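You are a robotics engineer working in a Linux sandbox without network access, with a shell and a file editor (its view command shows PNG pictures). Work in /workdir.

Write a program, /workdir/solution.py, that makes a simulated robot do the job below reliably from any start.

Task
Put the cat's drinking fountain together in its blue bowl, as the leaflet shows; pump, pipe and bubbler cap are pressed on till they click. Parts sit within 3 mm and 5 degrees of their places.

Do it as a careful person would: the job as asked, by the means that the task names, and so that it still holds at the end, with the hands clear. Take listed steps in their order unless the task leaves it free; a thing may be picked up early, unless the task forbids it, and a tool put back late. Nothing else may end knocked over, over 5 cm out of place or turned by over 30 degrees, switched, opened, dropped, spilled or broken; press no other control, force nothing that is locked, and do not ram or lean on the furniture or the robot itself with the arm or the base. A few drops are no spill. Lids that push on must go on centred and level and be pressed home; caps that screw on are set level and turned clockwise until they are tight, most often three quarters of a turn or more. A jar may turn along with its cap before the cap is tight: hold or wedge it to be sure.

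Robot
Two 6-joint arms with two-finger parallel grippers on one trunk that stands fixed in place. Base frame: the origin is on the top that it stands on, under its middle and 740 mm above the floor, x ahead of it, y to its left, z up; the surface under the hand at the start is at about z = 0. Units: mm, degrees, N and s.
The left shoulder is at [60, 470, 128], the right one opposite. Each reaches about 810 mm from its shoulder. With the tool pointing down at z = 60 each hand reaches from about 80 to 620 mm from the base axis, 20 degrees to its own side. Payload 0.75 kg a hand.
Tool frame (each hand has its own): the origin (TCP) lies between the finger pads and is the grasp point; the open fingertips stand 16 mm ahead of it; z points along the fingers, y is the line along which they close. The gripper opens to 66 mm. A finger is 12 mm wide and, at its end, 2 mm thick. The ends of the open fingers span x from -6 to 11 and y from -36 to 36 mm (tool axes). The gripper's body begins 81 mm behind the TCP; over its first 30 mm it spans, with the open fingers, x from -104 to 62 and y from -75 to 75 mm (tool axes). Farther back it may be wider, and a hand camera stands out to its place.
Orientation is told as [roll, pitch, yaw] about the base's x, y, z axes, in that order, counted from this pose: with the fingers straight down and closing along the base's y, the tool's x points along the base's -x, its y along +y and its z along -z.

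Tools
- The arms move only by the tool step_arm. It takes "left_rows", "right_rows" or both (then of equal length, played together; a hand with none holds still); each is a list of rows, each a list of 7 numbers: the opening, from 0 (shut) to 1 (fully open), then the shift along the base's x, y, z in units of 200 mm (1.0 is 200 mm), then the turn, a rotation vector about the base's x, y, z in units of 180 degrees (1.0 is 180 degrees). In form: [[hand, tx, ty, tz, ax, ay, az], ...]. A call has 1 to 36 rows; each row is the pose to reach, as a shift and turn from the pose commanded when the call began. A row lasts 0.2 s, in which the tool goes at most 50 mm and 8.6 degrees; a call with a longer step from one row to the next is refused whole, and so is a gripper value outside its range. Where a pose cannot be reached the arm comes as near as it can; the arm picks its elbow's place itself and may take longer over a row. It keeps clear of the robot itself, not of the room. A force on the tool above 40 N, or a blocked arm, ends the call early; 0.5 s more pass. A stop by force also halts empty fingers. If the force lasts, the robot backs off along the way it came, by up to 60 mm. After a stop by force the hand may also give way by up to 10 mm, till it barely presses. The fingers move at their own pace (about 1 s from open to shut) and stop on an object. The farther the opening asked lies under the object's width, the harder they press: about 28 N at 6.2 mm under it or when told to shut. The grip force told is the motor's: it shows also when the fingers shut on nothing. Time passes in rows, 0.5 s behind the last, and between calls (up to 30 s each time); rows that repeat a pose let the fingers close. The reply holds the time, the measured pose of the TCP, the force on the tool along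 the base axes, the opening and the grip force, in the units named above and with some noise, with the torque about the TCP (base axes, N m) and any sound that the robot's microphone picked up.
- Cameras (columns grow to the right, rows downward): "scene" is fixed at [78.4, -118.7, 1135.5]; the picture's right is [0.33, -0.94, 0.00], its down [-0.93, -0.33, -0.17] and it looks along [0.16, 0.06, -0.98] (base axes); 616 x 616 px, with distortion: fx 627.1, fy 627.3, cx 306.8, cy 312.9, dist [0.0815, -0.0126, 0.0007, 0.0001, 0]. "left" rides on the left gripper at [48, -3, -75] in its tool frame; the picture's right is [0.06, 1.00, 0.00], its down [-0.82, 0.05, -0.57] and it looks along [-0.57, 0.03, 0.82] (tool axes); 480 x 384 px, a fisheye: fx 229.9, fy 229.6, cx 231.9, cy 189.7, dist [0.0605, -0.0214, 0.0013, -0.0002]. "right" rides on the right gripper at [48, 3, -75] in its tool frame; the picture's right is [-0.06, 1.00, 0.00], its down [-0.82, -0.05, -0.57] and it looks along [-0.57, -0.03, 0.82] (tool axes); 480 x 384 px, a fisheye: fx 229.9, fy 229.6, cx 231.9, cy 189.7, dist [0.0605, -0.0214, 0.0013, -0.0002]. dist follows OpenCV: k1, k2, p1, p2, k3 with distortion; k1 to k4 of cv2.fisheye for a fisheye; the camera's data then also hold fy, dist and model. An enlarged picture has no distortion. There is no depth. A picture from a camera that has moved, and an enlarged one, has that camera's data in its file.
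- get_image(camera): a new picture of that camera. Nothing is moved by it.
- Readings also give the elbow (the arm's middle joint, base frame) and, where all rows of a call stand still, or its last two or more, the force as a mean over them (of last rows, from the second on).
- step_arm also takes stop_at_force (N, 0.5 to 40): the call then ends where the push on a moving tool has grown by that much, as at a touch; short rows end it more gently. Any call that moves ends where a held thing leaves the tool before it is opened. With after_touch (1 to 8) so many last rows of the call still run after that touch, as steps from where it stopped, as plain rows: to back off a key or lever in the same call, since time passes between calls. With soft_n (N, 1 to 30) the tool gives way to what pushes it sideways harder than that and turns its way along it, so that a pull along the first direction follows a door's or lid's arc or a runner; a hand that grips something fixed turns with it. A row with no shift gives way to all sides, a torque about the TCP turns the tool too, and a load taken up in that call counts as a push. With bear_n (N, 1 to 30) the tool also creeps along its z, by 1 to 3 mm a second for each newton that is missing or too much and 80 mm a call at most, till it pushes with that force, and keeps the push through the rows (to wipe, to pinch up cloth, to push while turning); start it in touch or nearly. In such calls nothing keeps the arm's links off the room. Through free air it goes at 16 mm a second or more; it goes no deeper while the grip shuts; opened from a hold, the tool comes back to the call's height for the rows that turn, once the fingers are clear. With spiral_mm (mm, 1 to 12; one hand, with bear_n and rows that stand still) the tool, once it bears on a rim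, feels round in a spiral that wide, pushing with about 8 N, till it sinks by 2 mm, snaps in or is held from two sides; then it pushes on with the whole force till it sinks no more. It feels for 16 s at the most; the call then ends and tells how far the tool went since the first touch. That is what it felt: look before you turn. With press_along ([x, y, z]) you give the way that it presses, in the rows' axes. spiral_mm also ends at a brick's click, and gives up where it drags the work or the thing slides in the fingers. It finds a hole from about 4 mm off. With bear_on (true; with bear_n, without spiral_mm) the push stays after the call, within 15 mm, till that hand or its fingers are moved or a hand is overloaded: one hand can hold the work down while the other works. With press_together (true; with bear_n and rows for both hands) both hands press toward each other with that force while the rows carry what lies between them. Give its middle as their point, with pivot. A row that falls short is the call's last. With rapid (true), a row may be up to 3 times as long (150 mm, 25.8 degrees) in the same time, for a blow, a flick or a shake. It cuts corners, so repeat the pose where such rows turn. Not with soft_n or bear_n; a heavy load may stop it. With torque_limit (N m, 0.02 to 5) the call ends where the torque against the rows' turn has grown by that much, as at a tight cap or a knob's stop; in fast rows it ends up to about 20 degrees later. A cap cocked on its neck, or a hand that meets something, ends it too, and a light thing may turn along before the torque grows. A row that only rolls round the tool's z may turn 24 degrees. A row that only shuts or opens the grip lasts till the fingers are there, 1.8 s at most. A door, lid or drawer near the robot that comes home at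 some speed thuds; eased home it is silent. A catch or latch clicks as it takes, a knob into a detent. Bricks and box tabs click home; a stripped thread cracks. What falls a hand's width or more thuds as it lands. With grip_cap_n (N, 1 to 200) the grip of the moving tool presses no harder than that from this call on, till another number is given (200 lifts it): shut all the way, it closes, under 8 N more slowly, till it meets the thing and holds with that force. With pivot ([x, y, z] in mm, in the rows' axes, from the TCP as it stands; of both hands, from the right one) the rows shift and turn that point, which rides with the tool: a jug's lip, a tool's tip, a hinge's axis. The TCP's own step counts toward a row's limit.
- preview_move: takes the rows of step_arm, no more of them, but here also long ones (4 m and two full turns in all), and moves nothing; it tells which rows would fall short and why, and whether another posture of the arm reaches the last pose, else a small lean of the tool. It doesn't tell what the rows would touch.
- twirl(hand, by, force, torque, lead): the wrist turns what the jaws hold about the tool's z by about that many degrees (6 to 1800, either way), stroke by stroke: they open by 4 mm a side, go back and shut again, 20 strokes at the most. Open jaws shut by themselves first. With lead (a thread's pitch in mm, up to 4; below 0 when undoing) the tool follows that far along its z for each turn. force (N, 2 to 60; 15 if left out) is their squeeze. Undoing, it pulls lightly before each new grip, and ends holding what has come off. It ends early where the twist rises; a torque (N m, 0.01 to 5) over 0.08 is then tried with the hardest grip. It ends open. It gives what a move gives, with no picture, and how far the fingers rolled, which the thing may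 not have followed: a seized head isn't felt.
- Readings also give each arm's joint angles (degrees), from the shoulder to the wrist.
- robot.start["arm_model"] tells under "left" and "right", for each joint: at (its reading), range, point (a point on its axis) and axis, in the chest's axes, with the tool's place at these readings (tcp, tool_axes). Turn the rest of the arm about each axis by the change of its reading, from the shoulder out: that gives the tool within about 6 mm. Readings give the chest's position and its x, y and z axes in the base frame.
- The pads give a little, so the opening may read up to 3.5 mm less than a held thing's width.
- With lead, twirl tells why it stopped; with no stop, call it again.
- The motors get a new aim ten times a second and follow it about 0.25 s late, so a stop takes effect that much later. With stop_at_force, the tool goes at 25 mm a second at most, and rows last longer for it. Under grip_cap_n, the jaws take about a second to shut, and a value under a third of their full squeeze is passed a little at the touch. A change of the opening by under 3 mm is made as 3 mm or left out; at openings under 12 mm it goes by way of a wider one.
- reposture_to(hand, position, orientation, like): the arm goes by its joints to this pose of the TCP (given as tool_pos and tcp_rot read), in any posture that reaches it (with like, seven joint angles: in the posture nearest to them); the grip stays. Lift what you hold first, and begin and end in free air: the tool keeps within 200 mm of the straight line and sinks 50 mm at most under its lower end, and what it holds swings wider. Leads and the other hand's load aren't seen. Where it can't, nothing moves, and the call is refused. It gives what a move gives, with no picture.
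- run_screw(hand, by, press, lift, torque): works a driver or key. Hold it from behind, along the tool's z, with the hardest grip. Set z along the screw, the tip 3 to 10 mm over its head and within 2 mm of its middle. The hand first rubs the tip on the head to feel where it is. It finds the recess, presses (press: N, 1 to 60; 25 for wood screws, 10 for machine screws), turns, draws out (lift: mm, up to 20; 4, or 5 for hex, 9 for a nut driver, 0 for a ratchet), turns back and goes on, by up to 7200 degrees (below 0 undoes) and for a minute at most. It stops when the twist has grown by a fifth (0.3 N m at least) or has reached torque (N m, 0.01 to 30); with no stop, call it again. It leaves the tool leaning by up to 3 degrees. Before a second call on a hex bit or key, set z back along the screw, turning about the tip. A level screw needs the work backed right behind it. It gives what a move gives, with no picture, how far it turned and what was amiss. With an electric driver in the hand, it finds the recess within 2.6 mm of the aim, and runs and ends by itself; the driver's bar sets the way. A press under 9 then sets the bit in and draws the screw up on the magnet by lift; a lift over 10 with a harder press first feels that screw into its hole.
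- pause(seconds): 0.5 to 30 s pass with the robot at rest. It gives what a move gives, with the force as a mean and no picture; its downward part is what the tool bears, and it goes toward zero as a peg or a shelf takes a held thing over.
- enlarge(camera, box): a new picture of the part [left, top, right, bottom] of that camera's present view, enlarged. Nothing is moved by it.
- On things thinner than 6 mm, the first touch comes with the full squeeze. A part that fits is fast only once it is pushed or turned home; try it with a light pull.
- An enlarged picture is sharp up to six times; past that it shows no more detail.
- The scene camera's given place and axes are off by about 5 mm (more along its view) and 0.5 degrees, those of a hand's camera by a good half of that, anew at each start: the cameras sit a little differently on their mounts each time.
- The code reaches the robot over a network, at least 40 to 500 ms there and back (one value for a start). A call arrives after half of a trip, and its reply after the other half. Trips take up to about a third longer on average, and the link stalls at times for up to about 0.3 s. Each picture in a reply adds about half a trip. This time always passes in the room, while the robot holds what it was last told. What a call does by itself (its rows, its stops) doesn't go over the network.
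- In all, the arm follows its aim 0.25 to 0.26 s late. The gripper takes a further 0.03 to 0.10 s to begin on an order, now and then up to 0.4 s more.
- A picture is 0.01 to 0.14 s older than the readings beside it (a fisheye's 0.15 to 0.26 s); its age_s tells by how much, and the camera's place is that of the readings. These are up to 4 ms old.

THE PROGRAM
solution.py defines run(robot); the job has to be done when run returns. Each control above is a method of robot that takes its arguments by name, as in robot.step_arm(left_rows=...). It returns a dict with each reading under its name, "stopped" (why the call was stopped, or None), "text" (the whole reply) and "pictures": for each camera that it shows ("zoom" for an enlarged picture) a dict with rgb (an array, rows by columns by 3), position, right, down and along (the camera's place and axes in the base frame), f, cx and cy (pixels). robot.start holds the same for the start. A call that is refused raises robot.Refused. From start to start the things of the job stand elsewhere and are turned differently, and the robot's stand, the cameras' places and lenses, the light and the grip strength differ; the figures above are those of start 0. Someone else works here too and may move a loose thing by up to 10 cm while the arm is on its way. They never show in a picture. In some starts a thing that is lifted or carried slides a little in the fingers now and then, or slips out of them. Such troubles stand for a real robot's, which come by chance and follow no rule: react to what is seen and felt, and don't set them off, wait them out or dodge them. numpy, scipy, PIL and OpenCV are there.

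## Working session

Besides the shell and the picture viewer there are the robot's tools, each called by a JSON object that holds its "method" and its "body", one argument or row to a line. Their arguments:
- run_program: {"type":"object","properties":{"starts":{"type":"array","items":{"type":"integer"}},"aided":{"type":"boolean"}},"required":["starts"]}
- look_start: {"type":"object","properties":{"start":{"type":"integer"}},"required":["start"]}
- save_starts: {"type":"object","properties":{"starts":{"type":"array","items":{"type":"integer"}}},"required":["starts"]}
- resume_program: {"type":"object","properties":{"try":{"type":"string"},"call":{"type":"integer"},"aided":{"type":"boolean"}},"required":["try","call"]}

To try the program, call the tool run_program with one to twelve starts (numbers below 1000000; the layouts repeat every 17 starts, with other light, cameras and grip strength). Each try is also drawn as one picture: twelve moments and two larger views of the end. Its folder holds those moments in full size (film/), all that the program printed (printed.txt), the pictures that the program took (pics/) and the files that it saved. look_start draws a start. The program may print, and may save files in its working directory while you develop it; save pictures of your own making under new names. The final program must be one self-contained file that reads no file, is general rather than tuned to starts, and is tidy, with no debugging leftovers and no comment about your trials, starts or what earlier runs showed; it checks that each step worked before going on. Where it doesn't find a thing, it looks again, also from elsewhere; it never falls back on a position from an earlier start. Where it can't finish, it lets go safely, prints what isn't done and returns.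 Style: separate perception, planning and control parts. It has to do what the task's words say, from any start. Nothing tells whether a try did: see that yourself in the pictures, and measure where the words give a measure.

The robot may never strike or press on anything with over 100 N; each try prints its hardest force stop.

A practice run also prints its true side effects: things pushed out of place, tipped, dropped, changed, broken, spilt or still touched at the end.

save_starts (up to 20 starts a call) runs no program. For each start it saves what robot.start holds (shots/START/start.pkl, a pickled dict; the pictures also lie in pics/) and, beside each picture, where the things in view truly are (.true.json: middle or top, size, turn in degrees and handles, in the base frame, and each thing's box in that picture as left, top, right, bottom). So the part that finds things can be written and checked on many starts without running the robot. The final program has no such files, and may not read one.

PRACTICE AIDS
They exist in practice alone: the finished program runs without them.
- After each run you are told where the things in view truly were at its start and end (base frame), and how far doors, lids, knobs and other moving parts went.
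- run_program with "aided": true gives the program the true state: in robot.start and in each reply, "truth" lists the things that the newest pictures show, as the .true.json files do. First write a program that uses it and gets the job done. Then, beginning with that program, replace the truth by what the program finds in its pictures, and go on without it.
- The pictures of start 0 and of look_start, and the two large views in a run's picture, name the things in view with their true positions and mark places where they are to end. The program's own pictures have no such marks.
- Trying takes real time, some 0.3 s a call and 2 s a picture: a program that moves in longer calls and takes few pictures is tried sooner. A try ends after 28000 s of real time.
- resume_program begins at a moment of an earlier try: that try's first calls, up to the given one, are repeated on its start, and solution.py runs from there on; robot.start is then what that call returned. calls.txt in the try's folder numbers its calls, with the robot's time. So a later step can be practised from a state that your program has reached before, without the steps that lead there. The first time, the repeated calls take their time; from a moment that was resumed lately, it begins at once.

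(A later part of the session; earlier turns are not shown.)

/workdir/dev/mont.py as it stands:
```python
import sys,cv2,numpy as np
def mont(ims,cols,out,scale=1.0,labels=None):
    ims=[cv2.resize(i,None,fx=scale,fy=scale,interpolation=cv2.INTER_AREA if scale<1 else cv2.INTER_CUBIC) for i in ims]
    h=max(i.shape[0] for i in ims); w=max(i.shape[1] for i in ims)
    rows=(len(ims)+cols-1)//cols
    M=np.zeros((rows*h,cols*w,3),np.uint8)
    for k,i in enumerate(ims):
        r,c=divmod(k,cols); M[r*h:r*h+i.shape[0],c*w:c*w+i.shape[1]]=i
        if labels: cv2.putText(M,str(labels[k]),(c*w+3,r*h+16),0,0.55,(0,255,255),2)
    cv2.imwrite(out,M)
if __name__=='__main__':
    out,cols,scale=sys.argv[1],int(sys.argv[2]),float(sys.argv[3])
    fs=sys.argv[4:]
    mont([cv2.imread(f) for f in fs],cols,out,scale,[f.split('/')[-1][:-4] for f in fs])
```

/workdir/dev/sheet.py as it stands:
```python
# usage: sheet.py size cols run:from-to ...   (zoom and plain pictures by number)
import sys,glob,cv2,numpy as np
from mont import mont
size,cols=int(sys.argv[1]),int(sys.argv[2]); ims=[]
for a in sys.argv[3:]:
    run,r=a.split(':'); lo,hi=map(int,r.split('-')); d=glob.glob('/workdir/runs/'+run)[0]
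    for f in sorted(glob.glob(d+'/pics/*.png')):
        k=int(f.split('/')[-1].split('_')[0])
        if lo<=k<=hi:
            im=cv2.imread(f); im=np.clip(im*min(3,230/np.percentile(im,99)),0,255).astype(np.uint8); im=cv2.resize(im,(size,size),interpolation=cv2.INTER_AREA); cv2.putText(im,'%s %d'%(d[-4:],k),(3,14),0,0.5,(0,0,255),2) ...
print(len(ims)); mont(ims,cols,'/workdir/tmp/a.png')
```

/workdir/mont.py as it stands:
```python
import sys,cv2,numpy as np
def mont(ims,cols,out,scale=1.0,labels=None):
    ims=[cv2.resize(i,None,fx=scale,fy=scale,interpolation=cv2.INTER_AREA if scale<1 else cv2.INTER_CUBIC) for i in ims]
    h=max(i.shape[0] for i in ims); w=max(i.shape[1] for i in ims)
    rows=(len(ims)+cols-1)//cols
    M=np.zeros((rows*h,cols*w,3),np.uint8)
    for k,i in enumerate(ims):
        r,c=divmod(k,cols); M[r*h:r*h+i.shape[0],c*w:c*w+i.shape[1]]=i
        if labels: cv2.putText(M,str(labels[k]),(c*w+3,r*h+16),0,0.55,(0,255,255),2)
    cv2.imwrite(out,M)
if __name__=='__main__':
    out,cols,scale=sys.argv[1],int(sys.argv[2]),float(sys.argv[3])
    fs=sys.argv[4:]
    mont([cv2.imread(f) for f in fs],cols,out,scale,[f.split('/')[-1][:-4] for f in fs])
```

View /workdir/tmp/a.png

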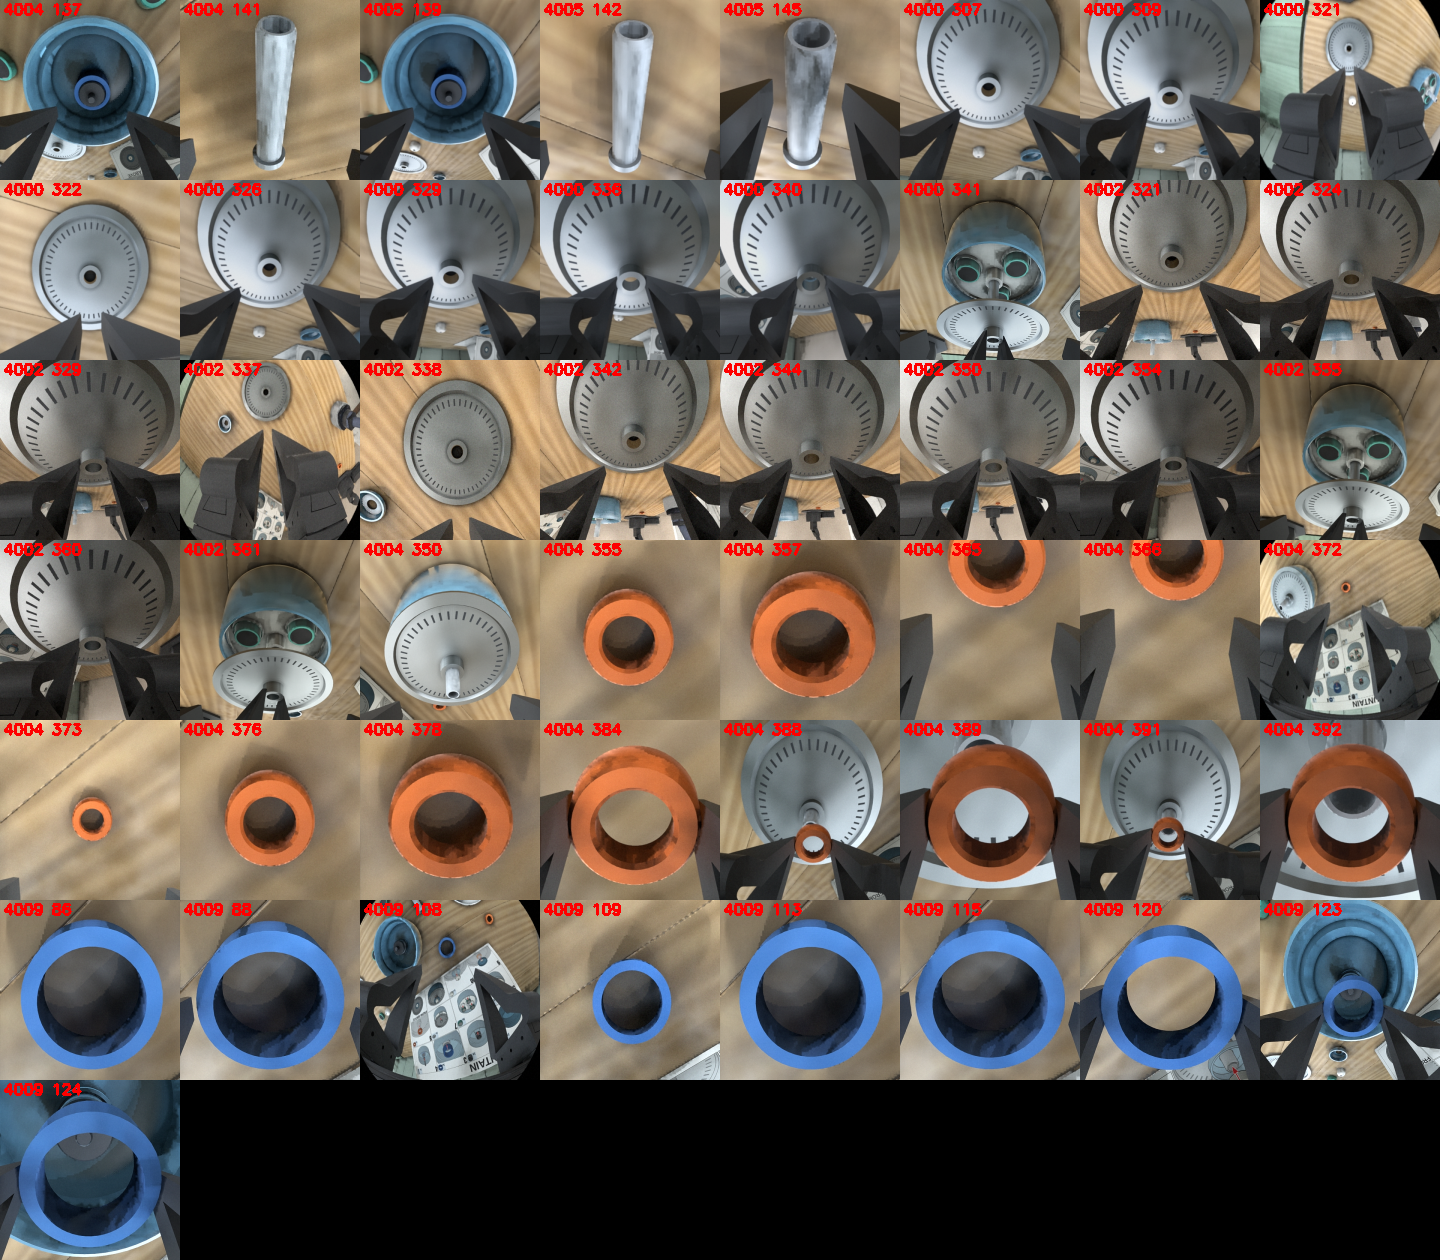

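{"method": "run_program", "body": {
  "starts": [4010,4011,4012,4013,4014,4015,4016,4017,4018,4019]
}}

```text
start 4010: the program ran to its end; ended at 606 s after 408 calls; force stops 0; side effects: none; picture: runs/031_start4010/film.png
truly, at the start (base frame, mm): fountain bowl middle [347.0, 24.0, 40.0], turned -93.0 degrees; foam sleeve middle [188.0, 158.0, 13.0], turned 169.0 degrees; filter tray middle [225.0, 362.0, 12.0], turned 102.0 degrees; filter pod middle [204.0, 74.0, 9.0], turned 160.0 degrees; filter pod middle [103.0, 74.0, 9.0], turned -43.0 degrees; filter pod middle [363.0, -177.0, 9.0], turned 180.0 degrees; drinking dish middle [118.0, -179.0, 10.0], turned -169.0 degrees; seal ring middle [374.0, 200.0, 5.0], turned -35.0 degrees; spill cup middle [494.0, -345.0, 10.0], turned -99.0 degrees; water pump middle [433.0, 321.0, 24.0], turned 61.0 degrees; riser pipe middle [291.0, 189.0, 11.0], turned -59.0 degrees; bubbler cap middle [419.0, -126.0, 12.0], turned -106.0 degrees; leaflet middle [624.0, 74.0, 133.0], turned -104.0 degrees
truly, at the end (base frame, mm): fountain bowl middle [347.0, 24.0, 40.0], turned -93.0 degrees; foam sleeve middle [347.0, 24.0, 27.0], turned 180.0 degrees; filter tray middle [348.0, 24.0, 62.0], turned 76.0 degrees; filter pod middle [394.0, 12.0, 62.0], turned 100.0 degrees; filter pod middle [315.0, -9.0, 62.0], turned -163.0 degrees; drinking dish middle [348.0, 24.0, 85.0], turned -155.0 degrees; seal ring middle [348.0, 25.0, 100.0], turned -36.0 degrees; spill cup middle [347.0, 24.0, 115.0], turned -54.0 degrees; water pump middle [347.0, 24.0, 32.0], turned 15.0 degrees; riser pipe middle [347.0, 24.0, 87.0], turned 30.0 degrees; bubbler cap middle [347.0, 24.0, 134.0], turned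 -92.0 degrees
The fountain is put together.

start 4011: the program ran to its end; ended at 555 s after 395 calls; force stops 0; side effects: none; picture: runs/031_start4011/film.png
truly, at the start (base frame, mm): fountain bowl middle [319.0, 40.0, 40.0], turned -97.0 degrees; foam sleeve middle [137.0, 26.0, 13.0], turned 72.0 degrees; filter tray middle [311.0, 438.0, 12.0], turned -118.0 degrees; filter pod middle [244.0, -108.0, 9.0], turned -10.0 degrees; filter pod middle [189.0, 279.0, 9.0], turned -148.0 degrees; filter pod middle [311.0, -109.0, 9.0], turned -63.0 degrees; drinking dish middle [308.0, -259.0, 10.0], turned 2.0 degrees; seal ring middle [378.0, 272.0, 5.0], turned 6.0 degrees; spill cup middle [497.0, -272.0, 10.0], turned 15.0 degrees; water pump middle [258.0, 239.0, 24.0], turned -78.0 degrees; riser pipe middle [543.0, 361.0, 11.0], turned -126.0 degrees; bubbler cap middle [402.0, -121.0, 12.0], turned 111.0 degrees; leaflet middle [574.0, 52.0, 133.0], turned -91.0 degrees
truly, at the end (base frame, mm): fountain bowl middle [319.0, 40.0, 40.0], turned -97.0 degrees; filter tray middle [319.0, 41.0, 62.0], turned -163.0 degrees; filter pod middle [306.0, 85.0, 62.0], turned -143.0 degrees; drinking dish middle [319.0, 40.0, 85.0], turned -12.0 degrees; seal ring middle [319.0, 40.0, 100.0], turned -13.0 degrees; spill cup middle [319.0, 41.0, 115.0], turned 46.0 degrees; water pump middle [319.0, 40.0, 32.0], turned -94.0 degrees; riser pipe middle [319.0, 40.0, 87.0], turned -161.0 degrees; bubbler cap middle [319.0, 40.0, 134.0], turned 129.0 degrees
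The fountain is put together.

start 4012: the program ran to its end; ended at 560 s after 391 calls; force stops 0; side effects: none; picture: runs/031_start4012/film.png
truly, at the start (base frame, mm): fountain bowl middle [309.0, -8.0, 40.0], turned -1.0 degrees; foam sleeve middle [103.0, 91.0, 13.0], turned 89.0 degrees; filter tray middle [221.0, 360.0, 12.0], turned -175.0 degrees; filter pod middle [196.0, -155.0, 9.0], turned 98.0 degrees; filter pod middle [182.0, 43.0, 9.0], turned -168.0 degrees; filter pod middle [450.0, -90.0, 9.0], turned 67.0 degrees; drinking dish middle [399.0, -339.0, 10.0], turned -88.0 degrees; seal ring middle [415.0, 176.0, 5.0], turned -77.0 degrees; spill cup middle [641.0, -314.0, 10.0], turned 92.0 degrees; water pump middle [266.0, 154.0, 24.0], turned -53.0 degrees; riser pipe middle [477.0, 323.0, 11.0], turned -141.0 degrees; bubbler cap middle [255.0, -160.0, 12.0], turned 3.0 degrees; leaflet middle [618.0, 4.0, 133.0], turned -88.0 degrees
truly, at the end (base frame, mm): fountain bowl middle [309.0, -8.0, 40.0], turned -1.0 degrees; filter tray middle [310.0, -8.0, 62.0], turned 179.0 degrees; filter pod middle [351.0, -32.0, 62.0], turned 157.0 degrees; filter pod middle [269.0, -30.0, 62.0], turned 65.0 degrees; drinking dish middle [310.0, -8.0, 85.0], turned -43.0 degrees; seal ring middle [309.0, -8.0, 100.0], turned -90.0 degrees; spill cup middle [310.0, -8.0, 115.0], turned 136.0 degrees; riser pipe middle [309.0, -8.0, 87.0], turned -150.0 degrees; bubbler cap middle [309.0, -8.0, 134.0], turned 6.0 degrees
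Looking again: the pod is not where it was.
The fountain is put together.

start 4013: the program ran to its end; ended at 772 s after 429 calls; force stops 0; side effects: none; picture: runs/031_start4013/film.png
truly, at the start (base frame, mm): fountain bowl middle [300.0, 40.0, 40.0], turned -93.0 degrees; foam sleeve middle [320.0, 181.0, 13.0], turned -88.0 degrees; filter tray middle [235.0, 433.0, 12.0], turned 2.0 degrees; filter pod middle [141.0, -203.0, 9.0], turned 109.0 degrees; filter pod middle [151.0, -1.0, 9.0], turned 177.0 degrees; filter pod middle [452.0, -130.0, 9.0], turned 114.0 degrees; drinking dish middle [332.0, -289.0, 10.0], turned -93.0 degrees; seal ring middle [444.0, 87.0, 5.0], turned 54.0 degrees; water pump middle [219.0, 257.0, 24.0], turned -1.0 degrees; riser pipe middle [322.0, -79.0, 11.0], turned 175.0 degrees; bubbler cap middle [463.0, -257.0, 12.0], turned 73.0 degrees; leaflet middle [617.0, 4.0, 133.0], turned -97.0 degrees
truly, at the end (base frame, mm): fountain bowl middle [300.0, 40.0, 40.0], turned -93.0 degrees; foam sleeve middle [300.0, 41.0, 27.0], turned -85.0 degrees; filter tray middle [301.0, 39.0, 62.0], turned -61.0 degrees; filter pod middle [260.0, 17.0, 62.0], turned 78.0 degrees; filter pod middle [302.0, 85.0, 62.0], turned -136.0 degrees; drinking dish middle [301.0, 40.0, 85.0], turned -18.0 degrees; seal ring middle [300.0, 39.0, 100.0], turned 43.0 degrees; spill cup middle [300.0, 41.0, 115.0], turned 53.0 degrees; water pump middle [300.0, 40.0, 32.0], turned -2.0 degrees; riser pipe middle [300.0, 40.0, 87.0], turned 46.0 degrees; bubbler cap middle [300.0, 40.0, 134.0], turned 104.0 degrees
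Looking again: the tray is not where it was.
Looking again: the ring has caught and turned.
The fountain is put together.

start 4014: the program ran to its end; ended at 693 s after 472 calls; force stops 0; side effects: none; picture: runs/031_start4014/film.png
truly, at the start (base frame, mm): fountain bowl middle [369.0, 63.0, 40.0], turned -90.0 degrees; foam sleeve middle [99.0, -3.0, 13.0], turned 35.0 degrees; filter tray middle [350.0, 409.0, 12.0], turned 14.0 degrees; filter pod middle [158.0, -190.0, 9.0], turned 89.0 degrees; filter pod middle [235.0, 72.0, 9.0], turned 49.0 degrees; filter pod middle [459.0, -72.0, 9.0], turned 154.0 degrees; drinking dish middle [290.0, -381.0, 10.0], turned 159.0 degrees; seal ring middle [363.0, -72.0, 5.0], turned -180.0 degrees; spill cup middle [322.0, -175.0, 10.0], turned -167.0 degrees; water pump middle [193.0, -124.0, 24.0], turned -71.0 degrees; riser pipe middle [522.0, 288.0, 11.0], turned 48.0 degrees; bubbler cap middle [471.0, -360.0, 12.0], turned 138.0 degrees; leaflet middle [623.0, -2.0, 133.0], turned -87.0 degrees
truly, at the end (base frame, mm): fountain bowl middle [369.0, 63.0, 40.0], turned -90.0 degrees; filter tray middle [369.0, 64.0, 62.0], turned -13.0 degrees; filter pod middle [335.0, 95.0, 62.0], turned 6.0 degrees; filter pod middle [414.0, 78.0, 62.0], turned 110.0 degrees; drinking dish middle [369.0, 64.0, 85.0], turned 101.0 degrees; seal ring middle [369.0, 63.0, 100.0], turned 107.0 degrees; spill cup middle [369.0, 63.0, 115.0], turned 166.0 degrees; riser pipe middle [369.0, 63.0, 87.0], turned -149.0 degrees; bubbler cap middle [369.0, 63.0, 134.0], turned -129.0 degrees
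Looking again: the ring has caught and turned.
Looking again: the ring has caught and turned.
Looking again: the ring has caught and turned.
The fountain is put together.

start 4015: the program ran to its end; ended at 577 s after 429 calls; force stops 0; side effects: none; picture: runs/031_start4015/film.png
truly, at the start (base frame, mm): fountain bowl middle [309.0, 61.0, 40.0], turned -86.0 degrees; foam sleeve middle [408.0, 255.0, 13.0], turned 136.0 degrees; filter tray middle [311.0, 397.0, 12.0], turned -179.0 degrees; filter pod middle [297.0, 212.0, 9.0], turned -92.0 degrees; filter pod middle [295.0, -87.0, 9.0], turned 151.0 degrees; filter pod middle [387.0, -99.0, 9.0], turned 180.0 degrees; drinking dish middle [275.0, -265.0, 10.0], turned -80.0 degrees; seal ring middle [106.0, 16.0, 5.0], turned 10.0 degrees; spill cup middle [558.0, -161.0, 10.0], turned 104.0 degrees; water pump middle [186.0, 211.0, 24.0], turned 178.0 degrees; riser pipe middle [451.0, 89.0, 11.0], turned 87.0 degrees; bubbler cap middle [444.0, -242.0, 12.0], turned -163.0 degrees; leaflet middle [604.0, 174.0, 133.0], turned -95.0 degrees
truly, at the end (base frame, mm): fountain bowl middle [309.0, 61.0, 40.0], turned -86.0 degrees; drinking dish middle [309.0, 62.0, 85.0], turned -6.0 degrees; seal ring middle [309.0, 61.0, 100.0], turned -17.0 degrees; spill cup middle [309.0, 62.0, 115.0], turned 137.0 degrees; riser pipe middle [309.0, 61.0, 87.0], turned -148.0 degrees; bubbler cap middle [309.0, 61.0, 134.0], turned -105.0 degrees
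Looking again: the tray left the fingers.
Looking again: the ring is not where it was.
The fountain is put together.

start 4016: the program ran to its end; ended at 633 s after 465 calls; force stops 0; side effects: none; picture: runs/031_start4016/film.png
truly, at the start (base frame, mm): fountain bowl middle [305.0, 30.0, 40.0], turned -90.0 degrees; foam sleeve middle [378.0, 217.0, 13.0], turned -137.0 degrees; filter tray middle [248.0, 369.0, 12.0], turned -100.0 degrees; filter pod middle [260.0, -109.0, 9.0], turned 90.0 degrees; filter pod middle [134.0, 58.0, 9.0], turned 15.0 degrees; filter pod middle [369.0, -136.0, 9.0], turned -140.0 degrees; drinking dish middle [353.0, -378.0, 10.0], turned -105.0 degrees; seal ring middle [234.0, 183.0, 5.0], turned -105.0 degrees; spill cup middle [454.0, -180.0, 10.0], turned -70.0 degrees; water pump middle [151.0, 177.0, 24.0], turned -136.0 degrees; riser pipe middle [492.0, 419.0, 11.0], turned -69.0 degrees; bubbler cap middle [567.0, -205.0, 12.0], turned -39.0 degrees; leaflet middle [573.0, 100.0, 133.0], turned -91.0 degrees
truly, at the end (base frame, mm): fountain bowl middle [305.0, 30.0, 40.0], turned -90.0 degrees; filter tray middle [305.0, 29.0, 62.0], turned -136.0 degrees; filter pod middle [292.0, -15.0, 62.0], turned 90.0 degrees; filter pod middle [273.0, 62.0, 62.0], turned 29.0 degrees; filter pod middle [350.0, 40.0, 62.0], turned 4.0 degrees; drinking dish middle [305.0, 30.0, 85.0], turned -49.0 degrees; seal ring middle [305.0, 30.0, 100.0], turned -109.0 degrees; spill cup middle [304.0, 29.0, 115.0], turned -40.0 degrees; riser pipe middle [305.0, 30.0, 87.0], turned -142.0 degrees; bubbler cap middle [305.0, 30.0, 134.0], turned -9.0 degrees
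Looking again: the pod is not where it was.
Looking again: the dish left the fingers.
The fountain is put together.

start 4017: the program ran to its end; ended at 617 s after 382 calls; force stops 0; side effects: none; picture: runs/031_start4017/film.png
truly, at the start (base frame, mm): fountain bowl middle [315.0, 6.0, 40.0], turned -76.0 degrees; foam sleeve middle [414.0, 317.0, 13.0], turned -133.0 degrees; filter tray middle [245.0, 382.0, 12.0], turned 55.0 degrees; filter pod middle [112.0, -115.0, 9.0], turned 82.0 degrees; filter pod middle [163.0, 92.0, 9.0], turned -80.0 degrees; filter pod middle [218.0, 175.0, 9.0], turned 14.0 degrees; drinking dish middle [297.0, -399.0, 10.0], turned -90.0 degrees; seal ring middle [303.0, 167.0, 5.0], turned -44.0 degrees; spill cup middle [418.0, -201.0, 10.0], turned -28.0 degrees; water pump middle [162.0, -32.0, 24.0], turned 69.0 degrees; riser pipe middle [524.0, 334.0, 11.0], turned 90.0 degrees; bubbler cap middle [475.0, -336.0, 12.0], turned -126.0 degrees
truly, at the end (base frame, mm): fountain bowl middle [315.0, 5.0, 40.0], turned -76.0 degrees; foam sleeve middle [315.0, 5.0, 27.0], turned -166.0 degrees; filter tray middle [315.0, 5.0, 62.0], turned 17.0 degrees; filter pod middle [347.0, 40.0, 62.0], turned -28.0 degrees; drinking dish middle [315.0, 6.0, 85.0], turned -58.0 degrees; seal ring middle [315.0, 6.0, 100.0], turned -58.0 degrees; spill cup middle [315.0, 6.0, 115.0], turned 3.0 degrees; riser pipe middle [315.0, 5.0, 87.0], turned -164.0 degrees; bubbler cap middle [315.0, 5.0, 134.0], turned -80.0 degrees
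The fountain is put together.

start 4018: the program ran to its end; ended at 665 s after 419 calls; force stops 0; side effects: none; picture: runs/031_start4018/film.png
truly, at the start (base frame, mm): fountain bowl middle [344.0, 57.0, 40.0], turned -79.0 degrees; foam sleeve middle [284.0, 214.0, 13.0], turned -7.0 degrees; filter tray middle [233.0, 459.0, 12.0], turned -32.0 degrees; filter pod middle [182.0, 5.0, 9.0], turned 145.0 degrees; filter pod middle [149.0, -120.0, 9.0], turned 163.0 degrees; filter pod middle [397.0, -99.0, 9.0], turned -67.0 degrees; drinking dish middle [257.0, -345.0, 10.0], turned 138.0 degrees; seal ring middle [490.0, 354.0, 5.0], turned 27.0 degrees; spill cup middle [495.0, -263.0, 10.0], turned 30.0 degrees; water pump middle [95.0, 134.0, 24.0], turned -60.0 degrees; riser pipe middle [406.0, 368.0, 11.0], turned -110.0 degrees; bubbler cap middle [586.0, -241.0, 12.0], turned -73.0 degrees; leaflet middle [622.0, 20.0, 133.0], turned -88.0 degrees
truly, at the end (base frame, mm): fountain bowl middle [344.0, 57.0, 40.0], turned -79.0 degrees; foam sleeve middle [344.0, 57.0, 27.0], turned -3.0 degrees; filter tray middle [345.0, 57.0, 62.0], turned 166.0 degrees; filter pod middle [379.0, 25.0, 62.0], turned -15.0 degrees; drinking dish middle [345.0, 57.0, 85.0], turned 122.0 degrees; seal ring middle [344.0, 57.0, 100.0], turned -13.0 degrees; spill cup middle [345.0, 57.0, 115.0], turned 46.0 degrees; water pump middle [344.0, 57.0, 32.0], turned -28.0 degrees; riser pipe middle [344.0, 57.0, 87.0], turned -148.0 degrees; bubbler cap middle [344.0, 57.0, 134.0], turned -54.0 degrees
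Looking again: the sleeve left the fingers.
The fountain is put together.

start 4019: the program ran to its end; ended at 716 s after 407 calls; force stops 0; side effects: none; picture: runs/031_start4019/film.png
truly, at the start (base frame, mm): fountain bowl middle [305.0, 80.0, 40.0], turned -90.0 degrees; foam sleeve middle [147.0, 22.0, 13.0], turned -97.0 degrees; filter tray middle [347.0, 346.0, 12.0], turned -73.0 degrees; filter pod middle [380.0, -52.0, 9.0], turned -129.0 degrees; filter pod middle [183.0, -110.0, 9.0], turned 112.0 degrees; filter pod middle [485.0, -156.0, 9.0], turned 60.0 degrees; drinking dish middle [199.0, -285.0, 10.0], turned 29.0 degrees; seal ring middle [68.0, 269.0, 5.0], turned -150.0 degrees; spill cup middle [415.0, -294.0, 10.0], turned -27.0 degrees; water pump middle [580.0, 401.0, 24.0], turned -16.0 degrees; riser pipe middle [440.0, 99.0, 11.0], turned 93.0 degrees; bubbler cap middle [614.0, -168.0, 12.0], turned 116.0 degrees; leaflet middle [613.0, 112.0, 133.0], turned -84.0 degrees
truly, at the end (base frame, mm): fountain bowl middle [305.0, 80.0, 40.0], turned -90.0 degrees; filter tray middle [306.0, 80.0, 62.0], turned -104.0 degrees; filter pod middle [261.0, 92.0, 62.0], turned -177.0 degrees; filter pod middle [339.0, 115.0, 62.0], turned 61.0 degrees; drinking dish middle [306.0, 80.0, 85.0], turned 0.0 degrees; seal ring middle [305.0, 81.0, 100.0], turned -157.0 degrees; spill cup middle [305.0, 79.0, 115.0], turned -26.0 degrees; water pump middle [305.0, 80.0, 32.0], turned -148.0 degrees; riser pipe middle [305.0, 80.0, 87.0], turned 27.0 degrees; bubbler cap middle [305.0, 80.0, 134.0], turned 147.0 degrees
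Looking again: the arm was held up on its way.
The fountain is put together.
```

```bash
cd /workdir/dev && python sheet.py 180 8 031_start4014:350-470
```

```text
32
```

View /workdir/tmp/a.png

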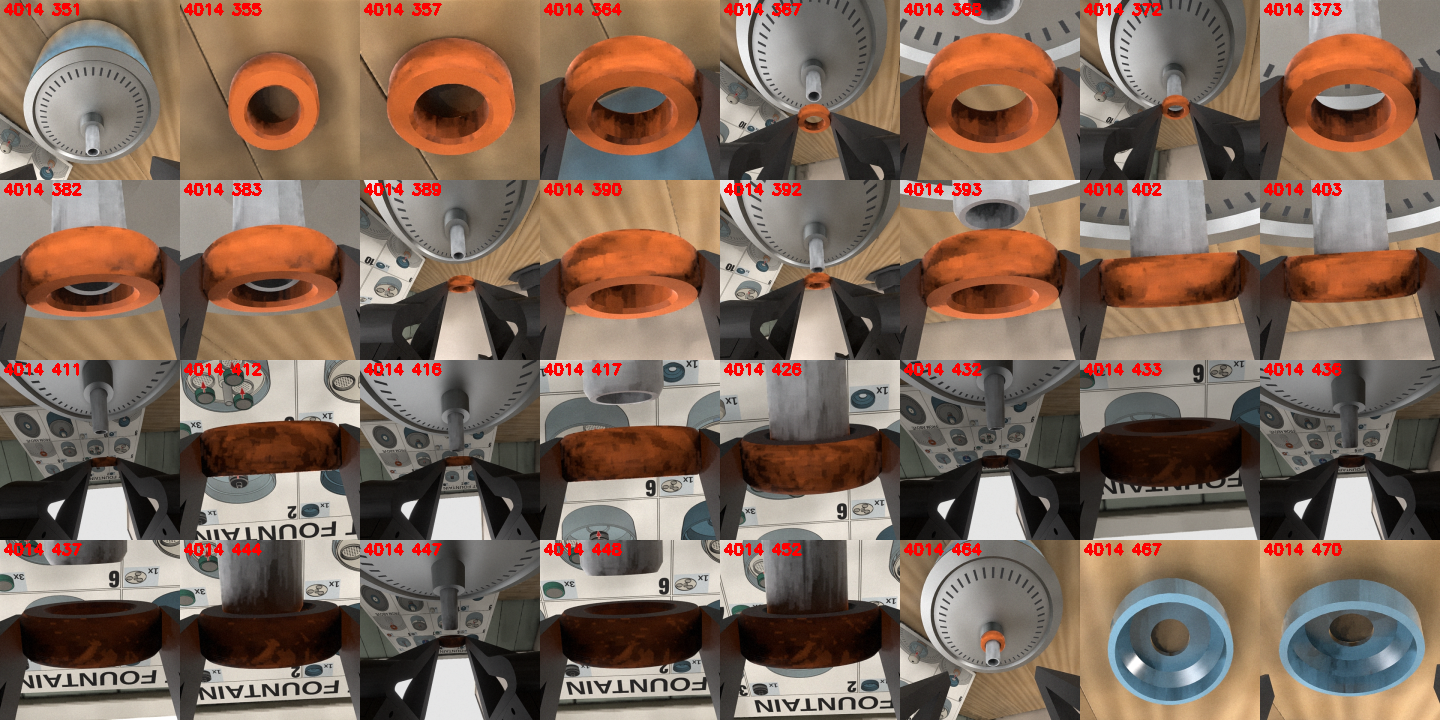

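View /workdir/runs/031_start4019/film.png

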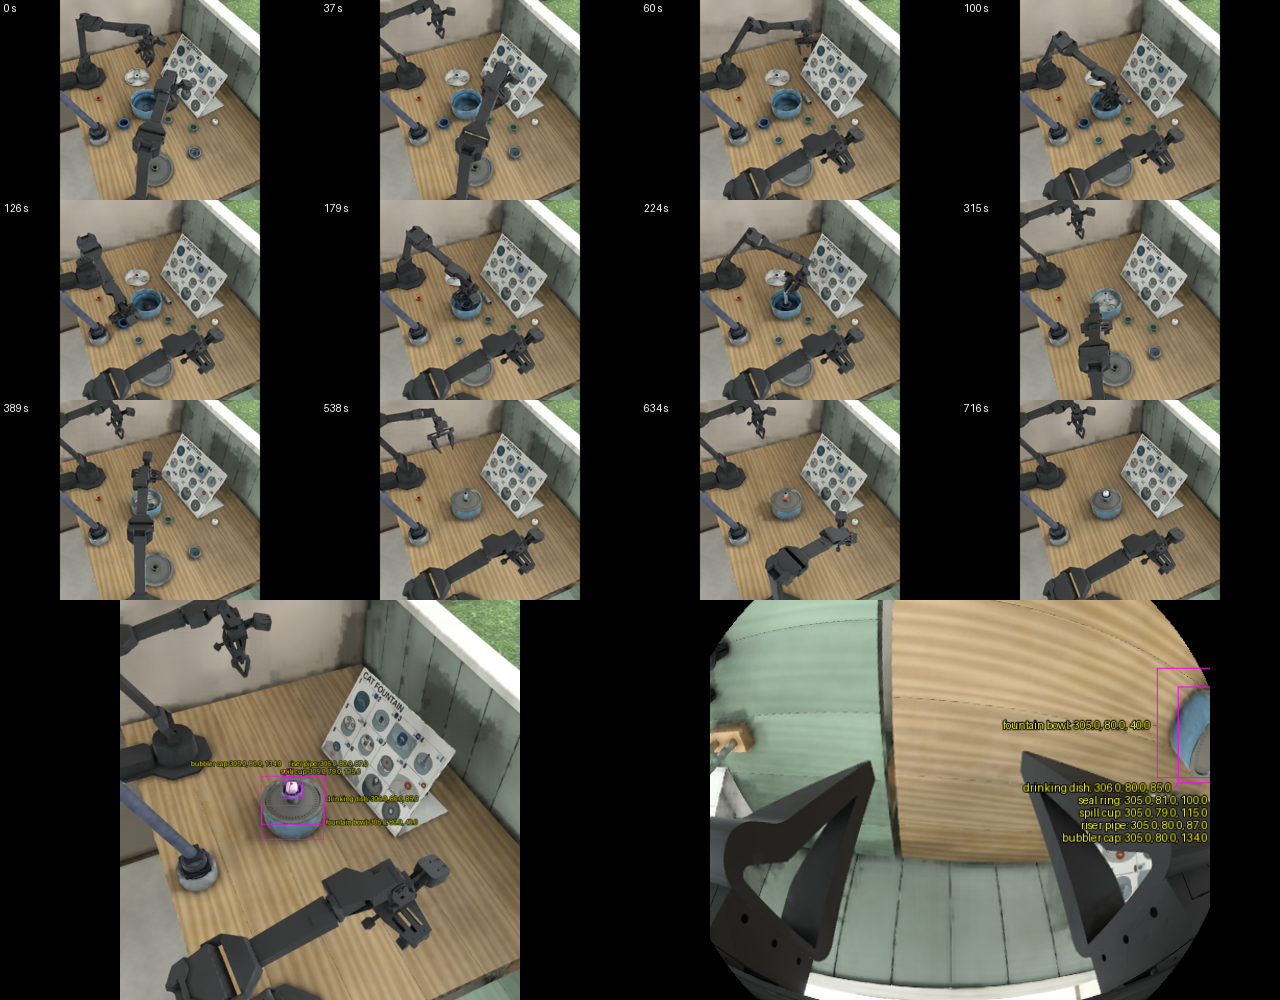

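```bash
cd /workdir/dev && cat > t42.py <<'EOF'
# ring close-ups round each catch
import sys,glob,cv2,numpy as np
from mont import mont
ims=[]
for run in sys.argv[1:]:
    d=glob.glob('/workdir/runs/'+run)[0]; sel=[]
    for f in sorted(glob.glob(d+'/pics/*_zoom.png')):
        im=cv2.imread(f).astype(float)+10; L=np.log(im)
        if ((L[...,2]-L[...,0]>0.9)&(L[...,2]-L[...,1]>0.55)).mean()>0.13: sel.append(f)
    sel=sel[2:10]
    for f in sel+[None]*(8-len(sel)):
        if f is None: ims.append(np.zeros((170,170,3),np.uint8)); continue
        im=cv2.imread(f); im=np.clip(im*min(3,230/np.percentile(im,99)),0,255).astype(np.uint8); im=cv2.resize(im,(170,170),interpolation=cv2.INTER_AREA); cv2.putText(im,'%s %s'%(d[-4:],f.split('/')[-1][:3]),(3,14),0,0.5,(255,0,0),2); ims.append(im)
mont(ims,8,'/workdir/tmp/a.png')
EOF
python t42.py 030_start4002 030_start4003 030_start4005 031_start4013; cat t29.py; cd ..; for d in runs/02[678]*; do awk -v d=${d#runs/} '/^=====/{k=$2; l=$3" "$4} /^entered/&&k=="ring"{gsub(/\[ */,"[");gsub(/  */," "); print d,l,$0}' $d/trace.txt; done | cut -c1-100 | sed 's/_start//; s/entered//'
```

```text
# bias of the alignment along the hand's heading, from the truth lines
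from lib import *
import glob,re,ast,collections
S=collections.defaultdict(list)
for d in sorted(sum((glob.glob('../runs/%s_*'%r) for r in sys.argv[1].split(',')),[])):
    if not glob.glob(d+'/trace.txt'): continue
    L=open(d+'/trace.txt').read().split('\n'); R=[r for m,k,r in read_log(d) if r.get('truth')]
    for i,l in enumerate(L):
        if l.startswith('====='): kind,side,lean=l.split()[1:4]; first=True; ld=None
        if ' load ' in l and ld is None: ld=np.array(re.search(r'\[(.*)\]',l)[1].split(),float)
        if l.startswith('aligned') and first and L[i+1].startswith('   truth'):
            first=False; left=np.array(re.search(r'\[(.*)\]',l)[1].split(),float); T=ast.literal_eval(L[i+1][9:])
            b=[t for t in T if t[0]=='bowl']; p=[t for t in T if t[0]==kind]
            if kind=='pod' or not b or not p: continue
            b,p=b[0],p[0]
            r=next((r for r in R if any(short(t)==kind and t['centre']==p[1] for t in r['truth'])),None)
            X=read_pose(r,side)[:3,0]; h=unit([-X[0],-X[1],0]); n=np.cross(UP,h)
            st=[s for s in STEPS if s.kind==kind][0]
            e=np.array(p[1])-b[1]+left[:3]; e[2]=p[1][2]-(st.height+st.rise+4+SHAPES[kind].height/2)+left[2]
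            ent=next(x for x in L[i:] if x.startswith('entered') or x.startswith('MISHAP') or x.startswith('====='))
            en=np.array(re.search(r'\[(.*?)\]',ent)[1].split(),float) if ent.startswith('entered') else np.full(6,np.nan)
            S[kind].append((int(lean),e@h,e@n,e[2],left[:3]@h,en[2],np.linalg.norm(en[3:5]),d[8:]))
for k,v in S.items():
    A=np.array([x[:7] for x in v]); print(k,len(v),'along %.2f+-%.2f across %.2f+-%.2f z %.2f+-%.2f'%(A[:,1].mean(),A[:,1].std(),A[:,2].mean(),A[:,2].std(),A[:,3].mean(),A[:,3].std()))
    if k=='ring':
        for l in np.unique(A[:,0]):
            B=A[A[:,0]==l]; print('   lean',l,len(B),B[:,1:4].mean(0),'entered z',B[:,5].round(0),'tilt',B[:,6].round(0))
        print(np.c_[A[:,1]-A[:,4],A[:,2],A[:,5],A[:,6]][np.argsort(A[:,1]-A[:,4])].T.round(1))
0263000 left 18  [-0.1 1.4 -5.6 9.7 4.7 0.8] [-0.6, 0.1, 1.2] 29.7
0263000 left 18  [1.2 -1.8 1.3 -4.3 -1.4 0.6] [-1.9, 4.3, -1.6] 30.6
0263001 left 6  [0.7 0.8 -7.6 2.6 3.8 0.1] [-2.0, 6.9, 0.3] 30.7
0263001 left 6  [-0.5 1.3 -8.4 -0.9 -2.2 2.6] [0.6, -1.4, 2.8] 31.0
0263001 left 6  [-0.3 0. -0.2 -3.1 -2.1 0.4] [4.2, -7.6, 0.1] 31.0
0263002 right 6  [0.7 1.2 -1.1 7.1 -3.3 -1.7] [0.0, -0.6, 0.9] 30.8
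0263003 left 0  [0.4 0.4 -6.1 0.2 -0.9 0.4] [3.8, -6.0, 3.0] 29.4
0263003 left 0  [0.5 0.4 -2.3 2.1 0.9 1.5] [-1.2, 2.9, -0.2] 30.3
0263004 left 6  [-0.7 0.8 -5.6 8.4 5.4 -2.9] [-1.1, 3.1, 2.2] 29.5
0263005 left 18  [0.1 1.4 -5.2 23.5 10.2 1.4] [-0.8, 1.0, 2.1] 30.4
0263005 left 18  [-0.6 1.8 -4.9 16.9 10.2 1.6] [-1.9, 2.3, 3.7] 30.4
0263005 left 18  [-1.6 4.7 -10.8 14.4 8.8 2.5] [-0.4, -1.2, 6.6] 30.4
0263005 left 18  [-0. 0.3 -5.4 13.9 5.8 0.5] [-3.6, 4.3, 2.4] 29.6
0263005 left 18  [-0.4 1.2 -7.2 11.4 9.4 -3.9] [0.6, -1.1, 10.6] 30.0
0263005 left 18  [0.6 0.6 -4.8 12.9 8.1 -13.3] [2.8, -3.5, 0.4] 30.0
0263005 left 18  [0.3 -0.3 -2.5 -2.3 -2.7 2.1] [3.4, -5.8, 2.3] 29.6
0263006 left 0  [-0.2 0.2 -4.8 4.3 3.6 -1.9] [4.0, -7.3, 1.0] 30.8
0263006 left 0  [0.8 -1.5 -5.7 -7.3 -3.2 0.8] [-1.0, 0.0, 1.9] 31.5
0263006 left 0  [-0.5 0.7 0.6 -3.1 -2.2 -1.2] [-1.2, 1.7, 3.6] 31.5
0263007 left 12  [0.3 0.9 -4.1 5.7 4. 3.1] [-2.0, 2.0, 1.1] 30.0
0263008 left 6  [-1.4 1.2 -5.9 -0.4 0.1 -0.7] [3.1, -6.0, 2.3] 29.5
0263008 left 6  [-0.5 -0.2 -3.9 5.2 4.3 -0.1] [-1.3, 1.0, 1.3] 30.2
0263009 left 12  [0.3 -0.5 -0.3 5.5 2.1 -0.7] [-0.2, -0.2, 2.5] 30.7
0263010 left 12  [-0.3 -0.3 -4. 0.8 -0. -1.5] [-0.1, 0.8, 1.7] 30.5
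0263011 right 24  [-0.3 -0.2 -6.3 -9.3 5.1 -1.1] [-4.5, -7.4, 4.1] 29.1
0263011 right 24  [0.7 0.9 -4.1 -2.5 0.9 -0. ] [0.0, -0.4, 1.4] 30.8
0273001 left 6  [0.2 -0.4 -1.1 -3.4 -2. 2. ] [-0.6, 1.6, 1.1] 31.2
0273005 left 18  [0.1 1.1 -1.6 -3.4 -2.1 3.2] [-2.8, 3.4, 1.2] 30.0
0273011 left 6  [-0.4 0.6 -6.9 -1.2 -0.8 0.3] [-2.9, 4.2, 5.7] 30.5
0273011 left 6  [0.5 -0.5 0.1 -1.1 -0.6 0. ] [5.1, -7.0, 1.2] 30.2
0273012 left -6  [0.4 1.5 -1.2 6.9 -1.6 -2. ] [-1.1, 2.2, 0.5] 30.2
0273013 left 6  [0.8 -0. -2.9 -11.4 -6.9 0.2] [-0.4, 1.6, 2.6] 30.8
0273013 left 6  [0.4 -0.2 -1.5 -9.1 -6.1 2.2] [-2.5, 3.8, 0.2] 30.8
0273014 left 12  [0.9 -1. 4. -2.5 -1.7 1.1] [-2.1, 6.0, 0.4] 31.0
0273015 left 6  [0.5 -0.2 1.9 -2.1 -2.9 1.8] [-0.3, 1.7, 0.5] 29.7
0283006 left 0  [0.3 -1.3 2.2 -3.1 -1.7 -1. ] [-3.4, 4.3, 0.2] 30.8
0283016 left -6  [0. 0.9 0.1 0.9 -0.6 -1.7] [-1.4, 4.1, 0.8] 31.5
0283017 left 18  [1.2 -0.4 1.1 4.1 1.1 -0.1] [-2.2, 3.4, 1.0] 30.4
```

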